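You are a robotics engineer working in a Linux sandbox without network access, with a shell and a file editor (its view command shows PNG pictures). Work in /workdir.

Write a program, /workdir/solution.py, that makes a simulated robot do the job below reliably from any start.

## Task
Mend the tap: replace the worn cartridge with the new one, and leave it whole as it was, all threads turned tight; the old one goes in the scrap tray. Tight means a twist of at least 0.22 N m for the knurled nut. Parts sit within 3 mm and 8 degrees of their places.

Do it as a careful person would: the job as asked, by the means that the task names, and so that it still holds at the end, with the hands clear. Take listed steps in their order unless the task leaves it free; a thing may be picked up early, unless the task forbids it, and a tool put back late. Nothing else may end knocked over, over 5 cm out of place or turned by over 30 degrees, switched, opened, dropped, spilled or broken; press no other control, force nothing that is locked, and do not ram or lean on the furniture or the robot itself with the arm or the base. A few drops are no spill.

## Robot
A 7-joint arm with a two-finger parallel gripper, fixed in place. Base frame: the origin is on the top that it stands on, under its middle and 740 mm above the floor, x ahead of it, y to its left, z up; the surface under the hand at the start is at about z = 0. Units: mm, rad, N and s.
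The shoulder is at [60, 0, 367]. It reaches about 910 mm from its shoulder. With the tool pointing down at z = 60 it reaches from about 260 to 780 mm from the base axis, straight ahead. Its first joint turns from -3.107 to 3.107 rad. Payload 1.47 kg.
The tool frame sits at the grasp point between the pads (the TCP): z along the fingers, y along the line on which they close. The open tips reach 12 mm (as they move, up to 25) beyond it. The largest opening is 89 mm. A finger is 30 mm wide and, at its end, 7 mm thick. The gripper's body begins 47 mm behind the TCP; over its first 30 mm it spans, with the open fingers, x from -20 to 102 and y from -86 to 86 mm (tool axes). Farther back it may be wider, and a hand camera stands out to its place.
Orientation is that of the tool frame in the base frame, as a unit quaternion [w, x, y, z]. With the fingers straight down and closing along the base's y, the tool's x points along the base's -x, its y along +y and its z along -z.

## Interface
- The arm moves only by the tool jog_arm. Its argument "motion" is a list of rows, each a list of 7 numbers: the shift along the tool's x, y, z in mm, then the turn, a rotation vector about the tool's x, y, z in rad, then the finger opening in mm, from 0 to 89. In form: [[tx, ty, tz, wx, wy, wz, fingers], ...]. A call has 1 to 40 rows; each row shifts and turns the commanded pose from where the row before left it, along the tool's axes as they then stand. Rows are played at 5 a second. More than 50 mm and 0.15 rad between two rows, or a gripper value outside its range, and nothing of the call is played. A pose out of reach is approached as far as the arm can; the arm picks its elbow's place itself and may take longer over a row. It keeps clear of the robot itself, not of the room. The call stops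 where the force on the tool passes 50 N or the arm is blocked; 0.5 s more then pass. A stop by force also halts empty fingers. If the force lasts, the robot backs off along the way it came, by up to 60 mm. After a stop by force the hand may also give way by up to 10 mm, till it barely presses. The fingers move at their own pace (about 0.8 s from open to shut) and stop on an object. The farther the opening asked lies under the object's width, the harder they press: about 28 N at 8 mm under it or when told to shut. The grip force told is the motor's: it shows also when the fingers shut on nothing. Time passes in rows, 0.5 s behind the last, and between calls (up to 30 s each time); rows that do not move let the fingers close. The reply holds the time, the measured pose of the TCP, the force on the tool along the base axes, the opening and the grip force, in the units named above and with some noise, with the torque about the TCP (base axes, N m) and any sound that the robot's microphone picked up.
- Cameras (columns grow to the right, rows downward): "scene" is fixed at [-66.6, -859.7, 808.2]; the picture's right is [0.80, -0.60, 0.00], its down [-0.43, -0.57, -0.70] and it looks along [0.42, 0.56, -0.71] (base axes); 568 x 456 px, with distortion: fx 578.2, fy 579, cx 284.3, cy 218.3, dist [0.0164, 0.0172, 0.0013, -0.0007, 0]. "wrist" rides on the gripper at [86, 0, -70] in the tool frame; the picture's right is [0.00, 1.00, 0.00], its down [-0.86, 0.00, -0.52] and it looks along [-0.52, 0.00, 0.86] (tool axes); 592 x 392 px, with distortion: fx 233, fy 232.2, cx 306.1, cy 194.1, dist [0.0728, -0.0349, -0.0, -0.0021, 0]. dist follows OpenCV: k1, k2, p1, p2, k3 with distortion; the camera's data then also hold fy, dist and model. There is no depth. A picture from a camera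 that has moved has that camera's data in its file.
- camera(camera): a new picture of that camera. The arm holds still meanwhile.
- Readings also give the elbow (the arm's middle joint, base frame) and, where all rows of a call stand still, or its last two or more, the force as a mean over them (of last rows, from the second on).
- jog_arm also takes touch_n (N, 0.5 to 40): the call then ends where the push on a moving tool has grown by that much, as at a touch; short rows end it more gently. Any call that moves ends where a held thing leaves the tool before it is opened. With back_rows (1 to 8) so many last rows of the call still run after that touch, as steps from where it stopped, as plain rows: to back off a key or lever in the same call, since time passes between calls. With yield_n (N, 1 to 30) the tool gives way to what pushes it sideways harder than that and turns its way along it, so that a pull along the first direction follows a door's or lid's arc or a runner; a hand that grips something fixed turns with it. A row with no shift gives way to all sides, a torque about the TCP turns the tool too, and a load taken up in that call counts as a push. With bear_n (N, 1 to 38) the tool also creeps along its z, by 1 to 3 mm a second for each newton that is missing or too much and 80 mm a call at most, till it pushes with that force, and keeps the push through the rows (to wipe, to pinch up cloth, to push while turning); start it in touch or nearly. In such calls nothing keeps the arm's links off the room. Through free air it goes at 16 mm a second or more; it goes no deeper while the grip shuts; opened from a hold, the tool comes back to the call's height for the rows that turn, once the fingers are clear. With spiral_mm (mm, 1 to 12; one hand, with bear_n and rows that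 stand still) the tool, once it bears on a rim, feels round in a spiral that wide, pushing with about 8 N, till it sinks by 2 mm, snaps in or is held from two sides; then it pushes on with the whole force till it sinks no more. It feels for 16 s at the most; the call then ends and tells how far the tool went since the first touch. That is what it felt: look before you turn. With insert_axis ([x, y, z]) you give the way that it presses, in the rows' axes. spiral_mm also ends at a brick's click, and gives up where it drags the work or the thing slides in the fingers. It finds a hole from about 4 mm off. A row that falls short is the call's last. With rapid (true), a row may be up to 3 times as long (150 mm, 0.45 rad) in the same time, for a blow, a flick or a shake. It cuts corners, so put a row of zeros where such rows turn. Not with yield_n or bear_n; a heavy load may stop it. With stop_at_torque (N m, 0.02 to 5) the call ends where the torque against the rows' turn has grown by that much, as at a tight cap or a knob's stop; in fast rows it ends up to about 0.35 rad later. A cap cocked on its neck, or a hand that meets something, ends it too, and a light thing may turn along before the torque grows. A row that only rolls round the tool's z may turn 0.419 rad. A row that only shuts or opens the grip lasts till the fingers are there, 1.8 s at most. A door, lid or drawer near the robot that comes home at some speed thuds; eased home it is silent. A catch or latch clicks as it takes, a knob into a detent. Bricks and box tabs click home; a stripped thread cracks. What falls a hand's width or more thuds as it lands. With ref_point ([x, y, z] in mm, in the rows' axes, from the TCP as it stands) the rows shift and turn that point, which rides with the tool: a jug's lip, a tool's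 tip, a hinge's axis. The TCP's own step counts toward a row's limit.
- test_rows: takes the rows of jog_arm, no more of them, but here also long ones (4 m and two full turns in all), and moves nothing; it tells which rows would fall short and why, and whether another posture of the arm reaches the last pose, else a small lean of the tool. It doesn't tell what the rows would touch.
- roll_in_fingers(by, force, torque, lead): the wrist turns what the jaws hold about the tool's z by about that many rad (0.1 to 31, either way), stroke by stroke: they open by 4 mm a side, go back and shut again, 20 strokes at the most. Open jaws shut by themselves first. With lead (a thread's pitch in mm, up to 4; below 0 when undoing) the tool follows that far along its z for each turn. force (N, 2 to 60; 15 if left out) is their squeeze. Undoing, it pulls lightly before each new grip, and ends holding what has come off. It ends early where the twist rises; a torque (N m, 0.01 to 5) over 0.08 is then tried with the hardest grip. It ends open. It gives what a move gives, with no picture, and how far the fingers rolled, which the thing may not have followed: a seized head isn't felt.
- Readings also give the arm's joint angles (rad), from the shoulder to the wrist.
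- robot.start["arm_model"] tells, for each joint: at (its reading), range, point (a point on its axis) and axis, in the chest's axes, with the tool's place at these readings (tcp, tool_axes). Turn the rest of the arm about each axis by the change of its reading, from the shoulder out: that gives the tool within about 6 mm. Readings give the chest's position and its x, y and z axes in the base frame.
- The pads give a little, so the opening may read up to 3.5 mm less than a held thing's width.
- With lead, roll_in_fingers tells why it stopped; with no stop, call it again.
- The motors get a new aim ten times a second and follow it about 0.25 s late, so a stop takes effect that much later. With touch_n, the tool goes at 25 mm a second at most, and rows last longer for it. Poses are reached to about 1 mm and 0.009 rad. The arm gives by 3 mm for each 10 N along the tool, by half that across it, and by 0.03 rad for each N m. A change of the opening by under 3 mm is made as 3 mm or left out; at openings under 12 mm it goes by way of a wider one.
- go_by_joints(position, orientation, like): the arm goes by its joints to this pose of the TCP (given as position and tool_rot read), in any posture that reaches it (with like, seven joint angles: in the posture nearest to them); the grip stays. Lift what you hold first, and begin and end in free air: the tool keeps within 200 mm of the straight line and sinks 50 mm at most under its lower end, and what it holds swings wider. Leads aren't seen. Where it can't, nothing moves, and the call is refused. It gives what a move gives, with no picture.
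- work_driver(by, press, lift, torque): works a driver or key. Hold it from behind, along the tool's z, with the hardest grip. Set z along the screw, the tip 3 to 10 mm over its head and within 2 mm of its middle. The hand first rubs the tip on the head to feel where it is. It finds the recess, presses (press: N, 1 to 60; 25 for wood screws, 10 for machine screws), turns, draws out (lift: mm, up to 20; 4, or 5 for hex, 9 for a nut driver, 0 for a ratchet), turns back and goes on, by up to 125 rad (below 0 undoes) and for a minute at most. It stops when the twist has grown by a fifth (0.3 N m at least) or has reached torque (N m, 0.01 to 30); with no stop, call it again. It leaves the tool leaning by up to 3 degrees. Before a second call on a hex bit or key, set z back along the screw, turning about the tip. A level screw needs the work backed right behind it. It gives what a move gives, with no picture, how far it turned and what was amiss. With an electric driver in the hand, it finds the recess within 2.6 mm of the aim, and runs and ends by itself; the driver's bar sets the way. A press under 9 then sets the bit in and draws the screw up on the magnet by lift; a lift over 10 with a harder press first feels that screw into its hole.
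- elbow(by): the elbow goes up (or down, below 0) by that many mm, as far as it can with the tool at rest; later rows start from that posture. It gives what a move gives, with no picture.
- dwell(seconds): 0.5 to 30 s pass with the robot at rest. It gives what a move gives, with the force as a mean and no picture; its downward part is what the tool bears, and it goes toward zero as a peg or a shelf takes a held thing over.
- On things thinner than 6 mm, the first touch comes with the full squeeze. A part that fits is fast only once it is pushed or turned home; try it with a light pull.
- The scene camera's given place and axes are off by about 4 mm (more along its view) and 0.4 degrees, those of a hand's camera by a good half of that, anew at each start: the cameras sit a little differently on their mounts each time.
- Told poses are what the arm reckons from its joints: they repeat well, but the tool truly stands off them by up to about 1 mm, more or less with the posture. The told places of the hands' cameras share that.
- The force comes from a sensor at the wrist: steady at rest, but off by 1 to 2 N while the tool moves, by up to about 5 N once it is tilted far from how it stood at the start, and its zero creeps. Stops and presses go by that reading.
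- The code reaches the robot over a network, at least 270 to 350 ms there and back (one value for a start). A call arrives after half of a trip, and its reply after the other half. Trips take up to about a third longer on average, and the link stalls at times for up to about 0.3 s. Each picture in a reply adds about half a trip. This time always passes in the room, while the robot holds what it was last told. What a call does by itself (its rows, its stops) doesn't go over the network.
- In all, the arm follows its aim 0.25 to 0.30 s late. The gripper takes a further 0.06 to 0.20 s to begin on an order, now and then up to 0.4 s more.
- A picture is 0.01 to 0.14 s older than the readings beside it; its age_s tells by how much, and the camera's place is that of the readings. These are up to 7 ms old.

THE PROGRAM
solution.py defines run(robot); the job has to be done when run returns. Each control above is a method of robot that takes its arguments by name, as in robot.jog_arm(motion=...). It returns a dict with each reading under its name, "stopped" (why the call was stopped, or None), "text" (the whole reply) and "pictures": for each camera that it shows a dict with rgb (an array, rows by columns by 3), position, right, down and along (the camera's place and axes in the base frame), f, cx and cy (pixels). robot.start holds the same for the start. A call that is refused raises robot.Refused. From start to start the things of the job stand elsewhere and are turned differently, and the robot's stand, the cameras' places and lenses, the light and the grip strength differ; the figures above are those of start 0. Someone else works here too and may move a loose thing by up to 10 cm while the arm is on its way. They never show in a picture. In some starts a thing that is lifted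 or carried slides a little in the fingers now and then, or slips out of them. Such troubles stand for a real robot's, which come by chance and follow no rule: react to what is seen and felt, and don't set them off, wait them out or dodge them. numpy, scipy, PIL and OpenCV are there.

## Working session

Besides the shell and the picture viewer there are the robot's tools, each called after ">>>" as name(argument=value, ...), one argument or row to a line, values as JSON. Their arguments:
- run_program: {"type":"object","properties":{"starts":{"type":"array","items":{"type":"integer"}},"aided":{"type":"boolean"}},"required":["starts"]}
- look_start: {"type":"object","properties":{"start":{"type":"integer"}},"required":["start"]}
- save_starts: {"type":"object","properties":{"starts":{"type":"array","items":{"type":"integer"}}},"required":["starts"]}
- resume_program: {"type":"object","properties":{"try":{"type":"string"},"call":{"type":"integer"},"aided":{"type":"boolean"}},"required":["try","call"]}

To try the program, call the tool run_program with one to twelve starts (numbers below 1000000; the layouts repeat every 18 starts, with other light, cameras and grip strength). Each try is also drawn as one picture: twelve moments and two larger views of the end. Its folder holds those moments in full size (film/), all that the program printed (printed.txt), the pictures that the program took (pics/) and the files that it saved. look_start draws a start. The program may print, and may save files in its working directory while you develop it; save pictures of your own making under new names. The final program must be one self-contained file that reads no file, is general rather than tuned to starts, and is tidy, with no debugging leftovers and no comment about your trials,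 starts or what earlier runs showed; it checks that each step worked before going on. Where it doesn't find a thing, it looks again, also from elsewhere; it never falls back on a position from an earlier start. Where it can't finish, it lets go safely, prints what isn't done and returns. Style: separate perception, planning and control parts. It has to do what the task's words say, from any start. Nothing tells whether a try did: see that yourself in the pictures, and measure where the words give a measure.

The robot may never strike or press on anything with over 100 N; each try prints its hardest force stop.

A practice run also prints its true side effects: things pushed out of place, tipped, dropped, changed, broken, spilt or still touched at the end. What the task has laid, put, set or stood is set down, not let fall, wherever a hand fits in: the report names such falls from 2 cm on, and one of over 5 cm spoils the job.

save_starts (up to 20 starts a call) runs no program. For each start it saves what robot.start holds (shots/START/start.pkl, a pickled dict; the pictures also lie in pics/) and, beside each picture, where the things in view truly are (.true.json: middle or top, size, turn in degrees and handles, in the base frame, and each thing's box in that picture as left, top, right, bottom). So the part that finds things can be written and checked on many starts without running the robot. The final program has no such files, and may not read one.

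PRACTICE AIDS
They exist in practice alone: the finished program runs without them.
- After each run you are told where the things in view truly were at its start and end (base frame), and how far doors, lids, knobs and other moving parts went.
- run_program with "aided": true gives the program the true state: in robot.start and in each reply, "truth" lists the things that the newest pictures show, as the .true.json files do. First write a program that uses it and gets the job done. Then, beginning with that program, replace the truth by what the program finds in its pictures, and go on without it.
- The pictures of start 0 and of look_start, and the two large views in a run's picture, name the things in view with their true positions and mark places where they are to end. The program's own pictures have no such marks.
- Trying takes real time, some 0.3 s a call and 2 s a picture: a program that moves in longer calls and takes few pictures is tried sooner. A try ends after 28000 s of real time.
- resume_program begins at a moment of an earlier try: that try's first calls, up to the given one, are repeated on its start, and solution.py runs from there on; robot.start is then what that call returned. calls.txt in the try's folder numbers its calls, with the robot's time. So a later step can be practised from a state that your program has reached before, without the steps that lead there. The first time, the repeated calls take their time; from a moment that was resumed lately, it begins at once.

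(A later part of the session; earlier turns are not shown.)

>>> run_program(
  starts=[297,298,299,300,301,302],
  aided=true,
)

```text
start 297: the program ran to its end; ended at 1293 s after 468 calls; force stops 0; side effects: none; picture: runs/070_start297/film.png
truly, at the start (base frame, mm): new cartridge middle [377.0, -91.0, 33.0], turned -75.0 degrees; dome cover middle [301.0, -18.0, 104.0], turned -135.0 degrees; tap handle middle [281.0, 2.0, 138.0], turned -135.0 degrees; scrap top [382.0, 246.0, 4.0], turned -147.0 degrees; tap leaflet middle [636.0, 108.0, 133.0], turned -130.0 degrees; scrap tray middle [382.0, 246.0, 13.0], turned -147.0 degrees
truly, at the end (base frame, mm): dome cover middle [301.0, -18.0, 104.0], turned -140.0 degrees; tap handle middle [281.0, 2.0, 138.0], turned -135.0 degrees; worn cartridge middle [390.0, 255.0, 37.0], turned -163.0 degrees; scrap top [382.0, 246.0, 4.0], turned -147.0 degrees; scrap tray middle [382.0, 246.0, 13.0], turned -147.0 degrees; tap leaflet middle [636.0, 108.0, 133.0], turned -130.0 degrees
truly, parts that move: tool box lid turns from 0 (shut) to 105 (open) degrees: -0 at the start, -0 to -0 on the way, -0 at the end
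FORCED worn cartridge 0 0.0 2
Mishap: the worn cartridge slipped out of the fingers.
FORCED new cartridge 0 0.3 0
Mishap: the new cartridge slipped out of the fingers.
FORCED knurled nut 0 0.3 10
Mishap: the knurled nut slipped out of the fingers.
FORCED dome cover 4 0.0 0
Mishap: the dome cover slipped out of the fingers.
FORCED handle 7 0.3 0
Mishap: the handle slipped out of the fingers.
The tap is mended.
t 1293.2 looks 103 cpu 178

start 298: the program ran to its end; ended at 1562 s after 556 calls; force stops 0; side effects: none; picture: runs/070_start298/film.png
truly, at the start (base frame, mm): new cartridge middle [433.0, 123.0, 33.0], turned 1.0 degrees; dome cover middle [442.0, -18.0, 104.0], turned -135.0 degrees; tap handle middle [423.0, 2.0, 138.0], turned -135.0 degrees; scrap top [618.0, 232.0, 4.0], turned -154.0 degrees; tap leaflet middle [761.0, 31.0, 133.0], turned -137.0 degrees
truly, at the end (base frame, mm): dome cover middle [442.0, -18.0, 104.0], turned -130.0 degrees; tap handle middle [423.0, 2.0, 138.0], turned -135.0 degrees; worn cartridge middle [619.0, 230.0, 21.0], turned 28.0 degrees; scrap top [618.0, 232.0, 4.0], turned -154.0 degrees; tap leaflet middle [761.0, 31.0, 133.0], turned -137.0 degrees; scrap tray middle [618.0, 232.0, 13.0], turned -154.0 degrees
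truly, parts that move: tool box lid turns from 0 (shut) to 105 (open) degrees: -0 at the start, -0 to -0 on the way, -0 at the end
FORCED worn cartridge 4 0.0 2
Mishap: the worn cartridge slipped out of the fingers.
Mishap: the worn cartridge was not where the fingers reached for it.
FORCED new cartridge 0 0.0 10
Mishap: the new cartridge slipped out of the fingers.
FORCED knurled nut 7 0.0 0
Mishap: the knurled nut slipped out of the fingers.
FORCED dome cover 2 0.3 0
Mishap: the dome cover slipped out of the fingers.
FORCED handle 0 0.0 10
Mishap: the handle slipped out of the fingers.
The tap is mended.
t 1562.2 looks 144 cpu 241

start 299: the program ran to its end; ended at 2192 s after 650 calls; force stops 0; side effects: none; picture: runs/070_start299/film.png
truly, at the start (base frame, mm): new cartridge middle [578.0, -9.0, 33.0], turned 134.0 degrees; dome cover middle [583.0, 195.0, 104.0], turned -135.0 degrees; tap handle middle [564.0, 214.0, 138.0], turned -135.0 degrees; scrap top [632.0, 419.0, 4.0], turned -146.0 degrees; tool box lid middle [459.0, -317.0, 167.0], turned to -0.0 degrees (shut 0.0, open 105.0); tool box middle [460.0, -318.0, 62.0], turned -135.0 degrees
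truly, at the end (base frame, mm): dome cover middle [583.0, 195.0, 104.0], turned -132.0 degrees; tap handle middle [564.0, 214.0, 138.0], turned -136.0 degrees; worn cartridge middle [598.0, 407.0, 37.0], turned -105.0 degrees; scrap top [632.0, 419.0, 4.0], turned -146.0 degrees; scrap tray middle [632.0, 419.0, 13.0], turned -146.0 degrees; tap leaflet middle [983.0, 259.0, 133.0], turned -144.0 degrees
truly, parts that move: tool box lid turns from 0 (shut) to 105 (open) degrees: -0 at the start, -0 to -0 on the way, -0 at the end
FORCED worn cartridge 0 0.0 -8
Mishap: the worn cartridge slipped out of the fingers.
FORCED new cartridge 7 0.0 10
Mishap: the new cartridge slipped out of the fingers.
FORCED knurled nut 0 0.3 0
Mishap: the knurled nut slipped out of the fingers.
FORCED dome cover 4 0.0 0
Mishap: the dome cover slipped out of the fingers.
FORCED handle 4 0.3 10
Mishap: the handle slipped out of the fingers.
The tap is mended.
t 2192.2 looks 191 cpu 555

start 300: the program ran to its end; ended at 3959 s after 1098 calls; force stops 0; side effects: none; picture: runs/070_start300/film.png
truly, at the start (base frame, mm): new cartridge middle [153.0, -348.0, 33.0], turned 54.0 degrees; dome cover middle [200.0, -225.0, 104.0], turned 180.0 degrees; tap handle middle [200.0, -198.0, 138.0], turned 180.0 degrees; scrap top [511.0, -171.0, 4.0], turned 147.0 degrees; tap leaflet middle [437.0, -421.0, 133.0], turned -169.0 degrees; scrap tray middle [511.0, -171.0, 13.0], turned 147.0 degrees
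truly, at the end (base frame, mm): new cartridge middle [200.0, -224.0, 105.0], turned 180.0 degrees; dome cover middle [200.0, -225.0, 104.0], turned 179.0 degrees; tap handle middle [-18.0, -174.0, 14.0], turned 104.0 degrees; worn cartridge middle [505.0, -171.0, 37.0], turned -175.0 degrees; tool box lid middle [-250.0, -499.0, 167.0], turned to -0.0 degrees (shut 0.0, open 105.0); tool box middle [-250.0, -500.0, 62.0], turned 180.0 degrees
truly, parts that move: tool box lid turns from 0 (shut) to 105 (open) degrees: -0 at the start, -0 to -0 on the way, -0 at the end
FORCED worn cartridge 0 0.0 2
Mishap: the worn cartridge slipped out of the fingers.
Mishap: the new cartridge slipped out of the fingers.
FORCED new cartridge 0 0.0 0
Mishap: the new cartridge slipped out of the fingers.
Mishap: the new cartridge slipped out of the fingers.
Mishap: the knurled nut slipped out of the fingers.
FORCED knurled nut 0 0.3 0
Mishap: the knurled nut slipped out of the fingers.
FORCED dome cover 0 0.0 0
Mishap: the dome cover slipped out of the fingers.
FORCED handle 7 0.0 10
Mishap: the handle slipped out of the fingers.
Mishap: the handle was not reached.
Mishap: the handle was not where the fingers reached for it.
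Mishap: the arm reaches no fitting pose.
Mishap: a pose is out of the arm's reach.
Mishap: a pose is out of the arm's reach.
Gave up pressing on the handle: a pose is out of the arm's reach.
Not done: pressing on the handle.
t 3958.5 looks 345 cpu 1187

start 301: the program ran to its end; ended at 2592 s after 797 calls; force stops 0; side effects: none; picture: runs/070_start301/film.png
truly, at the start (base frame, mm): new cartridge middle [350.0, 50.0, 33.0], turned 148.0 degrees; dome cover middle [407.0, -53.0, 104.0], turned -135.0 degrees; tap handle middle [387.0, -34.0, 138.0], turned -135.0 degrees; scrap top [557.0, 192.0, 4.0], turned -121.0 degrees; scrap tray middle [557.0, 192.0, 13.0], turned -121.0 degrees
truly, at the end (base frame, mm): dome cover middle [407.0, -53.0, 104.0], turned -136.0 degrees; tap handle middle [387.0, -34.0, 138.0], turned -134.0 degrees; worn cartridge middle [560.0, 201.0, 37.0], turned -130.0 degrees; scrap top [557.0, 192.0, 4.0], turned -121.0 degrees; tap leaflet middle [672.0, -69.0, 133.0], turned -120.0 degrees; scrap tray middle [557.0, 192.0, 13.0], turned -121.0 degrees
truly, parts that move: tool box lid turns from 0 (shut) to 105 (open) degrees: -0 at the start, -0 to -0 on the way, -0 at the end
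Mishap: the knurled nut slipped out of the fingers.
FORCED worn cartridge 0 0.0 -8
Mishap: the worn cartridge slipped out of the fingers.
FORCED new cartridge 7 0.3 0
Mishap: the new cartridge slipped out of the fingers.
FORCED knurled nut 0 0.0 10
Mishap: the knurled nut slipped out of the fingers.
FORCED dome cover 0 0.0 0
Mishap: the dome cover slipped out of the fingers.
FORCED handle 7 0.0 10
Mishap: the handle slipped out of the fingers.
Mishap: the handle was not reached.
The tap is mended.
t 2591.8 looks 257 cpu 660

start 302: the program ran to its end; ended at 1448 s after 524 calls; force stops 0; side effects: none; picture: runs/070_start302/film.png
truly, at the start (base frame, mm): new cartridge middle [278.0, -158.0, 33.0], turned 60.0 degrees; dome cover middle [442.0, -18.0, 104.0], turned -135.0 degrees; tap handle middle [423.0, 2.0, 138.0], turned -135.0 degrees; scrap top [680.0, 165.0, 4.0], turned -119.0 degrees; tool box lid middle [317.0, -530.0, 167.0], turned to -0.0 degrees (shut 0.0, open 105.0)
truly, at the end (base frame, mm): dome cover middle [442.0, -18.0, 104.0], turned -133.0 degrees; tap handle middle [423.0, 1.0, 138.0], turned -135.0 degrees; worn cartridge middle [668.0, 171.0, 37.0], turned 18.0 degrees; scrap top [680.0, 165.0, 4.0], turned -119.0 degrees; tap leaflet middle [794.0, -3.0, 133.0], turned -131.0 degrees; scrap tray middle [680.0, 165.0, 13.0], turned -119.0 degrees
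truly, parts that move: tool box lid turns from 0 (shut) to 105 (open) degrees: -0 at the start, -0 to -0 on the way, -0 at the end
FORCED worn cartridge 0 0.0 -8
Mishap: the worn cartridge slipped out of the fingers.
FORCED new cartridge 0 0.0 0
Mishap: the new cartridge slipped out of the fingers.
Mishap: the knurled nut slipped out of the fingers.
FORCED knurled nut 0 0.0 10
Mishap: the knurled nut slipped out of the fingers.
FORCED dome cover 0 0.0 0
Mishap: the dome cover slipped out of the fingers.
FORCED handle 0 0.0 10
Mishap: the handle slipped out of the fingers.
Mishap: the handle was not reached.
The tap is mended.
t 1447.8 looks 113 cpu 213
```

```bash
cd /workdir; for s in 297 298 299 300 301 302; do echo == $s; grep "ontap\|FORCED\|^recover\|^  recover\| body " runs/070_start$s/log.txt | sed 's/  */ /g; s/array//' | awk '/body/{n++; if(n>4){c++; last=$0; next}} !/body/{if(c){print "   ...",c,"more; last",last}; n=0;c=0} {print}' | cut -c1-170 | grep -v "^ *recover" | head -42; done
```

```text
== 297
PRINT FORCED worn cartridge 0 0.0 2
 | #22 body worn cartridge [386.3 250.1 0. ] sup 0.76 tilt 0 TRUE (0, ([ 0.3, -1. , -0.2]))
PRINT FORCED new cartridge 0 0.3 0
 | #32 ontap new cartridge sup 0.37 tilt 3 [ -1.3 -1.1 101.3] TRUE (22, ([ 8.9, -6.7, 94. ]))
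 | #33 ontap new cartridge sup 0.38 tilt 13 [ -0.6 3.4 106.8] TRUE (22, ([ 8.9, -6.7, 94. ]))
 | #34 body new cartridge [300.5 -18. 70. ] sup 0.60 tilt 22 TRUE (22, ([ 1.2, -0.9, 0.3]))
 | #39 body new cartridge [ 380.5 -100.5 0. ] sup 0.74 tilt 1 TRUE (0, ([ 1.1, -1.2, -0.2]))
PRINT FORCED knurled nut 0 0.3 10
 | #56 ontap knurled nut sup 0.60 tilt 1 [ 1. 0.6 95.3] TRUE (0, ([-0.4, -0.4, 96. ]))
PRINT FORCED dome cover 4 0.0 0
 | #64 ontap dome cover sup 0.80 tilt 1 [-0.5 -0.3 91.8] TRUE (0, ([-0.4, -0.4, 91. ]))
PRINT FORCED handle 7 0.3 0
 | #73 ontap handle sup 0.15 tilt 8 [ -4.1 1. 123.8] TRUE (177, ([110.5, 37.5, -2. ]))
 | #74 ontap handle sup 0.23 tilt 7 [ 4.7 0.6 136.9] TRUE (177, ([110.5, 37.5, -2. ]))
 | #76 body handle [ 215.6 -260.5 0. ] sup 0.27 tilt 84 TRUE (177, ([ 80.2, -231.5, 35.1]))
 | #80 body handle [183.6 31.5 0. ] sup 0.54 tilt 177 TRUE (177, ([-16.2, -21.8, -0.9]))
 | #85 body handle [ 457.2 -181.5 0. ] sup 0.59 tilt 90 TRUE (90, ([-22.2, 15.4, 3.8]))
 | #90 body handle [556.2 264.6 -0. ] sup 0.59 tilt 5 TRUE (0, ([-26. , 9.1, -0.5]))
== 298
PRINT FORCED worn cartridge 4 0.0 2
 | #18 body worn cartridge [441.9 -17.4 70. ] sup 0.54 tilt 60 TRUE (64, ([ 1.9, -1.3, -0.9]))
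 | #23 body worn cartridge [620.1 221.4 0. ] sup 0.67 tilt 90 TRUE (90, ([ 1.5, 1. , -1. ]))
PRINT FORCED new cartridge 0 0.0 10
 | #33 ontap new cartridge sup 0.64 tilt 4 [-0.6 -1.2 82.4] TRUE (4, ([-0.5, 0.4, 77. ]))
PRINT FORCED knurled nut 7 0.0 0
 | #51 ontap knurled nut sup 0.81 tilt 18 [ 0.2 -0.1 102.8] TRUE (18, ([ 3. , -0.3, 103. ]))
 | #52 ontap knurled nut sup 0.78 tilt 18 [ 0.7 -1. 102.3] TRUE (18, ([ 3. , -0.3, 103. ]))
 | #56 body knurled nut [438.8 -11. 0. ] sup 0.12 tilt 90 TRUE (18, ([ 10.8, 11.7, -80.1]))
 | #71 body knurled nut [480.8 21.5 0. ] sup 0.13 tilt 85 TRUE (18, ([-17.3, 5.5, -84.1]))
 | #74 body knurled nut [403. -56.3 0. ] sup -0.00 tilt 66 TRUE (18, ([ 7.4, -70. , -75.5]))
 | #77 body knurled nut [519.7 60.4 0. ] sup 0.00 tilt 63 TRUE (18, ([ 83.5, 39.2, -63.2]))
   ... 2 more; last  | #83 body knurled nut [441.9 -17.4 94.7] sup 0.68 tilt 19 TRUE (18, ([ 0.8, -0. , 0.1]))
PRINT FORCED dome cover 2 0.3 0
 | #103 ontap dome cover sup 0.87 tilt 0 [ 0.2 0.2 91.7] TRUE (0, ([ 0.2, -0.3, 91. ]))
PRINT FORCED handle 0 0.0 10
 | #112 ontap handle sup 0.11 tilt 1 [ -3.3 2.3 142.7] TRUE (177, ([192.5, 16.6, -2. ]))
 | #113 ontap handle sup 0.24 tilt 9 [ -3.8 6.8 132.6] TRUE (177, ([192.5, 16.6, -2. ]))
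 | #115 body handle [382.4 90.9 0. ] sup 0.26 tilt 82 TRUE (177, ([ 25. , -10.2, 1.1]))
 | #118 body handle [454.4 70.9 0. ] sup 0.23 tilt 174 TRUE (177, ([165.5, -86.6, 21.8]))
 | #122 body handle [262.4 138.9 0. ] sup 0.61 tilt 176 TRUE (177, ([-22.7, 15. , -1. ]))
 | #127 body handle [447.6 352.8 0. ] sup 0.53 tilt 91 TRUE (90, ([26.9, -2.6, 3.4]))
== 299
PRINT FORCED worn cartridge 0 0.0 -8
 | #22 body worn cartridge [594.3 402.8 0. ] sup 0.73 tilt 1 TRUE (0, ([ 1.3, 0.8, -0.2]))
 | #26 body new cartridge [578.3 -5.6 -0. ] sup 0.48 tilt 0 TRUE (0, ([-1.2, 0.3, -0.9]))
PRINT FORCED new cartridge 7 0.0 10
 | #36 ontap new cartridge sup 0.62 tilt 5 [ 0.7 -1.2 79.6] TRUE (4, ([-0.6, 0.4, 77. ]))
PRINT FORCED knurled nut 0 0.3 0
 | #54 ontap knurled nut sup 0.62 tilt 1 [-0. -0.7 96.6] TRUE (0, ([-0.6, 0.4, 96. ]))
PRINT FORCED dome cover 4 0.0 0
 | #62 ontap dome cover sup 0.69 tilt 2 [-0.2 -0.3 92.1] TRUE (0, ([-2. , 0.4, 91. ]))
PRINT FORCED handle 4 0.3 10
 | #71 ontap handle sup 0.17 tilt 6 [ -4.1 -2.3 131.2] TRUE (177, ([236.2, 210.5, -2. ]))
 | #72 ontap handle sup 0.20 tilt 4 [ -2. 1.9 125.5] TRUE (177, ([236.2, 210.5, -2. ]))
 | #74 body handle [514.3 239.9 0. ] sup 0.23 tilt 177 TRUE (177, ([275.5, -34.2, 23.5]))
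 | #77 body handle [606.3 315.9 0. ] sup 0.27 tilt 132 TRUE (177, ([383.4, 62.6, 10.2]))
 | #81 body handle [346.3 323.9 0. ] sup 0.08 tilt 89 TRUE (177, ([ 76.5, 170.6, 28.1]))
 | #84 body handle [530.3 263.9 0. ] sup 0.19 tilt 90 TRUE (177, ([274.3, -10.3, 19.3]))
== 300
PRINT FORCED worn cartridge 0 0.0 2
 | #22 body worn cartridge [ 496. -166. 0.] sup 0.63 tilt 0 TRUE (0, ([-0.2, -0.4, 0.6]))
 | #31 body new cartridge [ 164.5 -333.7 -0. ] sup 0.65 tilt 1 TRUE (0, ([-1.8, 1.5, 0.3]))
PRINT FORCED new cartridge 0 0.0 0
 | #41 ontap new cartridge sup 0.28 tilt 3 [ -3.1 -1.8 106.8] TRUE (37, ([-5.1, 13.5, 92. ]))
 | #42 ontap new cartridge sup 0.28 tilt 6 [ -1.1 -0.9 116.7] TRUE (37, ([-5.1, 13.5, 92. ]))
 | #43 body new cartridge [ 199.5 -224. 70. ] sup 0.51 tilt 39 TRUE (37, ([ 0.2, -0.6, 0.4]))
 | #48 body new cartridge [ 640.3 -218.4 0. ] sup 0.61 tilt 1 TRUE (0, ([ 0.4, 1.6, -0.1]))
 | #56 ontap new cartridge sup 0.40 tilt 10 [ -1.7 -0.1 101.1] TRUE (0, ([ 69.1, -14.2, 0. ]))
 | #57 ontap new cartridge sup 0.34 tilt 11 [ 1.6 9.3 118.5] TRUE (0, ([ 69.1, -14.2, 0. ]))
 | #58 body new cartridge [ 199.5 -224. 70. ] sup -0.00 tilt 22 TRUE (0, ([-12.2, -70.7, 73.5]))
 | #61 body new cartridge [ 199.5 -224. 98. ] sup 0.00 tilt 25 TRUE (0, ([-37.4, -69.7, 96.9]))
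 | #65 body new cartridge [ 213.5 -154.5 -0. ] sup 0.62 tilt 1 TRUE (0, ([-0.9, -0.5, 0.3]))
 | #83 body knurled nut [ 136.4 -314.8 0. ] sup 0.82 tilt 2 TRUE (0, ([0.2, 1.3, 0.2]))
PRINT FORCED knurled nut 0 0.3 0
 | #98 ontap knurled nut sup 0.59 tilt 6 [ 2.6 0.9 94.3] TRUE (0, ([-1. , -0.5, 96. ]))
PRINT FORCED dome cover 0 0.0 0
 | #106 ontap dome cover sup 0.75 tilt 0 [-0.8 -0.7 92.2] TRUE (0, ([-1. , -0.5, 91. ]))
PRINT FORCED handle 7 0.0 10
 | #115 ontap handle sup 0.15 tilt 1 [ -2.1 1.3 136.9] TRUE (90, ([ 72.1, 218.8, 0. ]))
 | #116 ontap handle sup 0.21 tilt 12 [ 0.1 8.7 130.3] TRUE (90, ([ 72.1, 218.8, 0. ]))
 | #118 body handle [ 268. -162. 0.] sup 0.29 tilt 128 TRUE (90, ([319.2, -64.9, 15.9]))
 | #121 body handle [ 228. -126. 0.] sup 0.13 tilt 175 TRUE (90, ([251.4, -38. , 25.1]))
 | #125 body handle [ 156. -114. 0.] sup 0.20 tilt 99 TRUE (90, ([149.7, 64.3, 26.2]))
 | #128 body handle [ 100. -174. 0.] sup 0.29 tilt 167 TRUE (90, ([118. , -67.2, 1.4]))
   ... 26 more; last  | #219 body handle [ 199.5 -224. 121.5] sup 0.20 tilt 175 TRUE (90, ([225.3, -59.8, 113.9]))
 | #223 body handle [ 23.5 -312.5 0. ] sup 0.13 tilt 87 TRUE (90, ([ 101. , -105.3, 7.2]))
 | #226 body handle [ 175.5 -276.5 0. ] sup 0.21 tilt 117 TRUE (90, ([173.6, -88.9, 18.6]))
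 | #230 body handle [179.5 -64.5 0. ] sup 0.17 tilt 90 TRUE (90, ([168.9, 108.6, 31. ]))
 | #233 body handle [ 39.5 -144.5 0. ] sup 0.28 tilt 92 TRUE (90, ([26.6, 6.9, 3. ]))
   ... 24 more; last  | #318 body handle [ 199.5 -224. 121.5] sup 0.22 tilt 175 TRUE (90, ([225. , -60.3, 115.3]))
 | #322 body handle [ 374.3 -219.1 0. ] sup 0.28 tilt 157 TRUE (90, ([329.7, -66.2, 21.6]))
 | #325 body handle [ 290.3 -155.1 0. ] sup 0.28 tilt 148 TRUE (90, ([317.8, -66.4, 10.5]))
 | #329 body handle [238.3 -87.1 0. ] sup 0.13 tilt 49 TRUE (90, ([214.9, 83.6, 34.4]))
 | #333 body handle [ 58.3 -127.1 0. ] sup 0.24 tilt 87 TRUE (90, ([26.6, 8.4, 2.2]))
   ... 3 more; last  | #343 body handle [ 15.5 -156. 0. ] sup 0.33 tilt 92 TRUE (90, ([27.6, 6.7, 3.6]))
== 301
 | #15 ontap knurled nut sup 0.77 tilt 20 [ 0.6 0.9 101.9] TRUE (21, ([ 0.9, 2.3, 103. ]))
 | #16 ontap knurled nut sup 0.65 tilt 17 [ 1.3 0.1 101.8] TRUE (21, ([ 0.9, 2.3, 103. ]))
 | #20 body knurled nut [405.6 -53.9 0. ] sup 0.13 tilt 89 TRUE (21, ([ 8.7, -16.5, -63.6]))
 | #35 body knurled nut [445.2 -14.1 0. ] sup 0.01 tilt 93 TRUE (21, ([ 4.5, 7.5, -89. ]))
 | #38 body knurled nut [367.4 -91.8 0. ] sup -0.00 tilt 109 TRUE (21, ([-15.2, -45.4, -77.1]))
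 | #41 body knurled nut [484.2 24.7 0. ] sup -0.01 tilt 101 TRUE (21, ([ 96.1, 43. , -88.7]))
   ... 2 more; last  | #47 body knurled nut [406.3 -53. 94.7] sup 0.75 tilt 20 TRUE (21, ([-0.5, -0.4, 0. ]))
PRINT FORCED worn cartridge 0 0.0 -8
 | #61 body worn cartridge [551.8 196. 0. ] sup 0.75 tilt 0 TRUE (0, ([ 1.2, -0.9, 0.1]))
PRINT FORCED new cartridge 7 0.3 0
 | #71 ontap new cartridge sup 0.22 tilt 1 [-1.7 -1.1 82.3] TRUE (51, ([17.9, -4.7, 89. ]))
 | #72 ontap new cartridge sup 0.28 tilt 6 [ 0.9 3.7 107.6] TRUE (51, ([17.9, -4.7, 89. ]))
 | #73 body new cartridge [406.3 -53. 70. ] sup 0.72 tilt 50 TRUE (51, ([-0.1, -0.4, 1. ]))
 | #78 body new cartridge [479.9 440.4 0. ] sup 0.76 tilt 1 TRUE (0, ([-1. , -1.8, -0.3]))
 | #92 body knurled nut [488.5 313.5 0. ] sup 0.88 tilt 0 TRUE (0, ([ 0.4, -0.4, -0.2]))
 | #98 body knurled nut [488.8 313.7 0. ] sup 0.90 tilt 0 TRUE (0, ([ 0.5, -0.3, -0.2]))
PRINT FORCED knurled nut 0 0.0 10
 | #107 ontap knurled nut sup 0.67 tilt 4 [ 0.8 -0.3 96.8] TRUE (0, ([-0.5, -0.5, 96. ]))
PRINT FORCED dome cover 0 0.0 0
 | #115 ontap dome cover sup 0.69 tilt 0 [-0.2 -0.3 91.4] TRUE (0, ([-0.5, -0.5, 91. ]))
PRINT FORCED handle 7 0.0 10
 | #124 ontap handle sup 0.14 tilt 4 [ -4.5 1.2 137.7] TRUE (90, ([ 43.4, -68.3, 18. ]))
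 | #125 ontap handle sup 0.19 tilt 2 [ 2.5 0.6 128.9] TRUE (90, ([ 43.4, -68.3, 18. ]))
 | #127 body handle [361.9 27.5 0. ] sup 0.20 tilt 88 TRUE (90, ([ -1.6, -10.5, 8.5]))
 | #130 body handle [425.9 59.5 0. ] sup 0.27 tilt 155 TRUE (90, ([49. , 1.5, -3.6]))
 | #133 body handle [412.7 -76.4 0. ] sup 0.24 tilt 110 TRUE (90, ([ -23.1, -111.6, 1.2]))
 | #137 body handle [261.9 -28.5 0. ] sup 0.26 tilt 69 TRUE (90, ([ -88.3, -129. , 7.4]))
   ... 24 more; last  | #222 body handle [406.3 -53. 121.5] sup 0.18 tilt 176 TRUE (90, ([-22.2, -65.9, 95.1]))
 | #226 body handle [420.6 135.4 0. ] sup 0.13 tilt 178 TRUE (90, ([ 58.4, 145. , -15.9]))
 | #229 body handle [500.6 115.4 0. ] sup 0.09 tilt 99 TRUE (90, ([ 73.1, 118.5, -7.6]))
 | #233 body handle [336.6 71.4 0. ] sup 0.18 tilt 93 TRUE (90, ([-25.6, 7.8, -5.2]))
 | #237 body handle [488.6 15.4 0. ] sup 0.27 tilt 130 TRUE (90, ([ 62.4, -14.8, -10.8]))
== 302
PRINT FORCED worn cartridge 0 0.0 -8
 | #22 body worn cartridge [656.2 169. 0. ] sup 0.71 tilt 0 TRUE (0, ([-1.3, 1.8, 0.8]))
PRINT FORCED new cartridge 0 0.0 0
 | #32 ontap new cartridge sup 0.60 tilt 4 [ 1.6 0.6 76.7] TRUE (4, ([-0.9, -0.5, 77. ]))
 | #50 body knurled nut [298.1 180.5 -0. ] sup 0.82 tilt 0 TRUE (0, ([-0.8, 0.3, 1.2]))
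PRINT FORCED knurled nut 0 0.0 10
 | #59 ontap knurled nut sup 0.70 tilt 3 [ 0.5 -1.2 98.1] TRUE (0, ([-0.9, -0.5, 96. ]))
PRINT FORCED dome cover 0 0.0 0
 | #67 ontap dome cover sup 0.77 tilt 0 [ 0.4 -0.3 91.7] TRUE (0, ([-0.2, -1.2, 91. ]))
PRINT FORCED handle 0 0.0 10
 | #76 ontap handle sup 0.19 tilt 4 [ -0.6 2.8 116.5] TRUE (177, ([134.2, 15.2, -2. ]))
 | #77 ontap handle sup 0.23 tilt 5 [ -3.6 0.6 128.3] TRUE (177, ([134.2, 15.2, -2. ]))
 | #79 body handle [385.3 126.4 0. ] sup 0.54 tilt 177 TRUE (177, ([-7.3, 25.7, 0.2]))
 | #84 body handle [327.9 95.8 0. ] sup 0.55 tilt 177 TRUE (177, ([ 6.7, 26.6, 0.2]))
 | #89 body handle [450.3 250. 0. ] sup 0.13 tilt 48 TRUE (88, ([-29.7, 5.4, -5.3]))
 | #92 body handle [554.3 302. 0. ] sup 0.46 tilt 88 TRUE (88, ([ 0.7, 1. , -25.8]))
 | #96 body handle [573.5 301.9 0. ] sup 0.34 tilt 90 TRUE (90, ([ 14.8, -21.6, 5.4]))
 | #101 body handle [542.6 280.3 0. ] sup 0.66 tilt 1 TRUE (0, ([ 5.1, -25.7, 1.2]))
```

```bash
cd /workdir && cat mk.sh && wc -l src/* && cat src/a_head* src/b_view*
```

```text
#!/bin/sh
cd /workdir; cat src/a_head.py src/b_view.py src/c_fit.py src/d_plan.py src/e_arm.py src/f_job.py "$@" > solution.py; python3 -c "import ast;ast.parse(open('solution.py').read())"; python3 -m pyflakes solution.py 2>/dev/null | head
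   124 src/a_head.py
   150 src/b_view.py
   473 src/c_fit.py
   516 src/d_plan.py
   209 src/e_arm.py
   622 src/f_job.py
  2094 total
"""Mend a single-lever tap: swap the worn cartridge for the new one.

Perception finds the tap, the tray and the loose parts, planning chooses places and hand
poses, control moves the arm, and Job strings the steps together and checks each of them.
Lengths are in mm, angles in rad, forces in N, all in the base frame unless said otherwise.
"""
from contextlib import suppress
from dataclasses import dataclass, replace
from functools import cache, cached_property
from itertools import combinations, product

import cv2
import numpy as np
from scipy import ndimage
from scipy.optimize import least_squares
from scipy.signal import fftconvolve
from scipy.spatial.transform import Rotation

# ======================================================================================
# The things of the job
# ======================================================================================

UP = np.array([0.0, 0.0, 1.0])
BOARD_HALF = np.array([44.6, 139.6])    # along and across the lever
BOARD_TOP = 21.4
SPOUT_YAW = np.radians(120)             # from the lever
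SPOUT_LINE = [[0, 0, 52], [170, 0, 122], [190, 0, 112], [197, 0, 92]]
TRAY_HALF = np.array([65.0, 50.0])
TRAY_FLOOR, TRAY_RIM = 4.0, 25.0
THREAD_PITCH = 1.5
NUT_TORQUE = 0.33                       # N m; tight is 0.22 or more
DOT_OFFSET, DOT_HEIGHT = 6.0, 28.2      # the blue and the red dot on the handle
SOCKET_HALF = 5.0                       # the square hole in its foot
LEVER = np.array([[24.0, 0.0, 20.2], [74.0, 0.0, 28.5]])      # the middle line of its lever
LEVER_HALF = np.array([0.0, 8.0, 3.0])
WAIST = 17.0                            # how far from its foot a fallen part is taken
LEANING = 0.25                          # a part that is tilted by more has fallen over
JAMMED = 0.15                           # a cartridge that is tilted by more sticks in the tap's mouth


@dataclass(frozen=True)
class Part:
    name: str
    radius: float       # of its foot
    height: float
    width: float        # where the fingers take it
    opening: float      # of the fingers before they take it
    hold: float         # height of the TCP over its foot when it is held
    home: float         # height of its foot on the whole tap
    entry: float        # height of its foot where it first meets the tap
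    rest: float         # height of its foot when it is put on, but not yet pressed or screwed home
    steady: float       # let go with no more tilt than this, it settles on its foot
    profile: tuple      # radii and heights of the corners of its round body, anticlockwise


HANDLE = Part("handle", 20.0, 32.0, 40.0, 70.0, 29.5, 122.0, 138.0, 123.5, 0.65,
              ((0, 0), (20, 0), (20, 24), (17, 28), (0, 28)))
DOME = Part("dome cover", 26.5, 28.0, 53.0, 80.0, 27.0, 90.0, 110.0, 91.5, 0.65,
            ((24.3, 0), (26.8, 0), (26.8, 19.8), (18.7, 28), (12.85, 28), (24.3, 19)))
NUT = Part("knurled nut", 23.0, 16.0, 46.0, 72.0, 26.5, 92.0, 108.0, 96.7, 0.65,
           ((20.5, 0), (23.5, 0), (23.5, 16), (12.3, 16), (12.3, 11), (20.5, 11)))
WORN = Part("worn cartridge", 16.5, 66.0, 24.0, 50.0, 62.0, 72.0, 102.0, 72.0, 0.15,
            ((0, 0), (16.5, 0), (16.5, 32), (12, 32), (12, 45), (6, 45), (6, 66), (0, 66)))
NEW = replace(WORN, name="new cartridge")
HUB = replace(HANDLE, name="handle without its lever")
CARTRIDGES = (WORN, NEW)


def wrap(angle):
    return (angle + np.pi) % (2 * np.pi) - np.pi


def turn_z(angle):
    return Rotation.from_rotvec([0, 0, angle]).as_matrix()


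def turn_y(angle):
    return Rotation.from_rotvec([0, angle, 0]).as_matrix()


@dataclass(frozen=True, eq=False)
class Pose:
    """A frame.

    A part's origin is the middle of its foot, z its axis, and x runs along its lever or lug.
    The hand's origin is the TCP, x points to its camera and z from the fingers to the wrist.
    """
    p: np.ndarray
    R: np.ndarray

    @staticmethod
    def of(x, y, z, yaw=0.0, pitch=0.0):
        return Pose(np.array([x, y, z], float), turn_z(yaw) @ turn_y(pitch))

    @property
    def yaw(self):
        return np.arctan2(-self.R[0, 1], self.R[1, 1])

    @property
    def pitch(self):
        return np.arctan2(-self.R[2, 0], self.R[2, 2])

    @property
    def tilt(self):
        return np.arccos(np.clip(self.R[2, 2], -1, 1))

    def at(self, points):
        return np.asarray(points, float) @ self.R.T + self.p

    def local(self, points):
        return (np.asarray(points, float) - self.p) @ self.R

    def __matmul__(self, other):
        return Pose(self.at(other.p), self.R @ other.R)

    def inverse(self):
        return Pose(-self.p @ self.R, self.R.T)

    def shifted(self, shift):
        return Pose(self.p + shift, self.R)

    def nudged(self, change):
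        """Shifted by change[:3] and turned by change[3:], both in its own axes."""
        return self @ Pose(np.asarray(change[:3], float), Rotation.from_rotvec(change[3:]).as_matrix())


# ======================================================================================
# Perception
# ======================================================================================

def told_camera(picture):
    axes = np.column_stack([picture["right"], picture["down"], picture["along"]])
    return Pose(np.array(picture["position"], float), Rotation.from_matrix(axes).as_matrix())


class View:
    """One picture with its camera, and the hand that carried it, if any."""

    def __init__(self, picture, camera, hand=None):
        self.rgb = np.asarray(picture["rgb"], np.float32)
        self.camera, self.hand = camera, hand
        self.focal = np.array([picture["f"], picture.get("fy", picture["f"])], float)
        self.centre = np.array([picture["cx"], picture["cy"]], float)
        self.dist = np.array(picture.get("dist", [0] * 5), float)

    def project(self, points, camera=None):
        """Pixels of points; those outside the lens's cone land far outside the picture."""
        q = (camera or self.camera).local(points)
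        depth = np.maximum(q[..., 2], 1e-3)
        x, y = q[..., 0] / depth, q[..., 1] / depth
        r = np.minimum(x * x + y * y, 2.6)
        k1, k2, p1, p2, k3 = self.dist
        gain = 1 + r * (k1 + r * (k2 + r * k3))
        inside = r < 2.6
        u = x * gain + inside * (2 * p1 * x * y + p2 * (r + 2 * x * x))
        v = y * gain + inside * (p1 * (r + 2 * y * y) + 2 * p2 * x * y)
        return np.clip(np.stack([u, v], -1) * self.focal + self.centre, -9999, 9999)

    def shows(self, points, border=2):
        pixels = self.project(points)
        return np.all((pixels > border) & (pixels < np.array(self.rgb.shape[1::-1]) - 1 - border), -1)

    @staticmethod
    def sample(image, pixels, outside=0.0):
        """Interpolated values of an image at a two-dimensional array of pixels."""
        pixels = pixels.astype(np.float32)
        return cv2.remap(np.asarray(image, np.float32), pixels[..., 0], pixels[..., 1], cv2.INTER_LINEAR,
                         borderValue=(outside,) * 3)

    @cached_property
    def log(self):
        return np.log(cv2.GaussianBlur(self.rgb, (0, 0), 0.7) + 6)

    @cached_property
    def grey(self):
        return np.sqrt(self.rgb.mean(-1) + 4)

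    @cached_property
    def warm(self):
        """Log ratios red over green and green over blue."""
        return self.log[..., 0] - self.log[..., 1], self.log[..., 1] - self.log[..., 2]

    @cached_property
    def wood(self):
        rg, gb = self.warm
        return (rg > 0.08) & (rg < 0.62) & (gb > 0.22)

    @cached_property
    def red(self):
        rg, gb = self.warm
        return (rg > 0.7) & (gb < 0.45 * rg)

    @cached_property
    def yellow(self):
        rg, gb = self.warm
        return gb - 2 * np.abs(rg) > 0.3

    @cached_property
    def blue(self):
        return self.log[..., 2] - self.log[..., :2].max(-1) > 0.35

    @cached_property
    def table(self):
        """Pixels that show the green table top."""
        rg, gb = (cv2.GaussianBlur(ratio, (0, 0), 1.0) for ratio in self.warm)
        green = (gb - rg) / 2
        fits = (rg < 0) & (gb > -0.1) & (self.rgb[..., 1] > 18)
        sure = green[fits & (green > 0.11)]
        if sure.size < 500:
            return np.zeros(green.shape, bool)
        mask = (fits & (green > 0.64 * np.median(sure))).astype(np.uint8)
        return cv2.morphologyEx(mask, cv2.MORPH_OPEN, np.ones((4, 4), np.uint8)) > 0

    @cached_property
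    def steel(self):
        return ~(self.table | self.wood | self.red | self.yellow | self.blue)

    @cached_property
    def ridges(self):
        """For eight directions of the normal, how clear an edge each pixel shows, from 0 to 1."""
        light = cv2.GaussianBlur(np.sqrt(self.rgb + 4), (0, 0), 0.8)
        dx, dy = cv2.Sobel(light, -1, 1, 0), cv2.Sobel(light, -1, 0, 1)
        slopes = np.array([np.linalg.norm(np.cos(angle) * dx + np.sin(angle) * dy, axis=-1)
                           for angle in np.arange(8) * np.pi / 8], np.float32)
        clear = np.maximum(slopes - 1.5 * np.roll(slopes, 4, 0), 0)
        return clear / (clear + 3 * np.median(slopes) + 1.5)

    @cached_property
    def wide_ridges(self):
        return ndimage.gaussian_filter(ndimage.maximum_filter(self.ridges, (1, 3, 3)), (0, 1, 1))


def level_grid(centre, reach, step, height):
    offsets = np.arange(-round(reach / step), round(reach / step) + 1) * step
    x, y = np.meshgrid(centre[0] + offsets, centre[1] + offsets, indexing="ij")
    return np.stack([x, y, np.full_like(x, height)], -1)


def find_rectangle(view, mask, height, half, hollow, centre, reach, step):
    """Best place on the table for a level rectangle (with a hollow) that mask shows, and its score."""
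    grid = level_grid(centre, reach, step, height)
    pixels = view.project(grid)
    seen, table = view.sample(mask, pixels), view.sample(view.table, pixels)
    offsets = level_grid((0, 0), np.hypot(*half) + 30, step, 0)
    best = (None, -np.inf)
    yaws = np.radians(np.arange(0, 180, 6))
    for _ in range(2):
        for yaw in yaws:
            local = np.abs(offsets @ turn_z(yaw))[..., :2]
            whole = np.all(local < half, -1)
            within = whole & ~np.all(local < hollow, -1)
            around = np.all(local < half + 28, -1) & ~np.all(local < half + 6, -1)
            core = np.all(local < hollow - 6, -1)
            around = around / around.sum()
            score = (fftconvolve(seen, within / within.sum() - around - 0.7 * core / max(core.sum(), 1), "same")
                     + 0.6 * fftconvolve(table, around - whole / whole.sum(), "same"))
            index = np.unravel_index(score.argmax(), score.shape)
            if score[index] > best[1]:
                best = (Pose.of(*grid[index][:2], 0, yaw), score[index])
        yaws = best[0].yaw + np.radians([-4, -2, 2, 4])
    return best


def find_board(view, centre=(250, 0), reach=850):
    """The tap's board, roughly; the lever's side is taken to be the one toward the robot."""
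    board, score = find_rectangle(view, view.wood, BOARD_TOP - 4, BOARD_HALF, BOARD_HALF - 15, centre, reach, 4.0)
    if score < 0.6:
        return None
    return board if board.R[:, 0] @ board.p < 0 else board @ Pose.of(0, 0, 0, np.pi)


def find_tray(view, centre=(250, 0), reach=850, step=5.0):
    tray, score = find_rectangle(view, view.red, 18, TRAY_HALF, np.zeros(2), centre, reach, step)
    return tray if score > 0.85 else None
```

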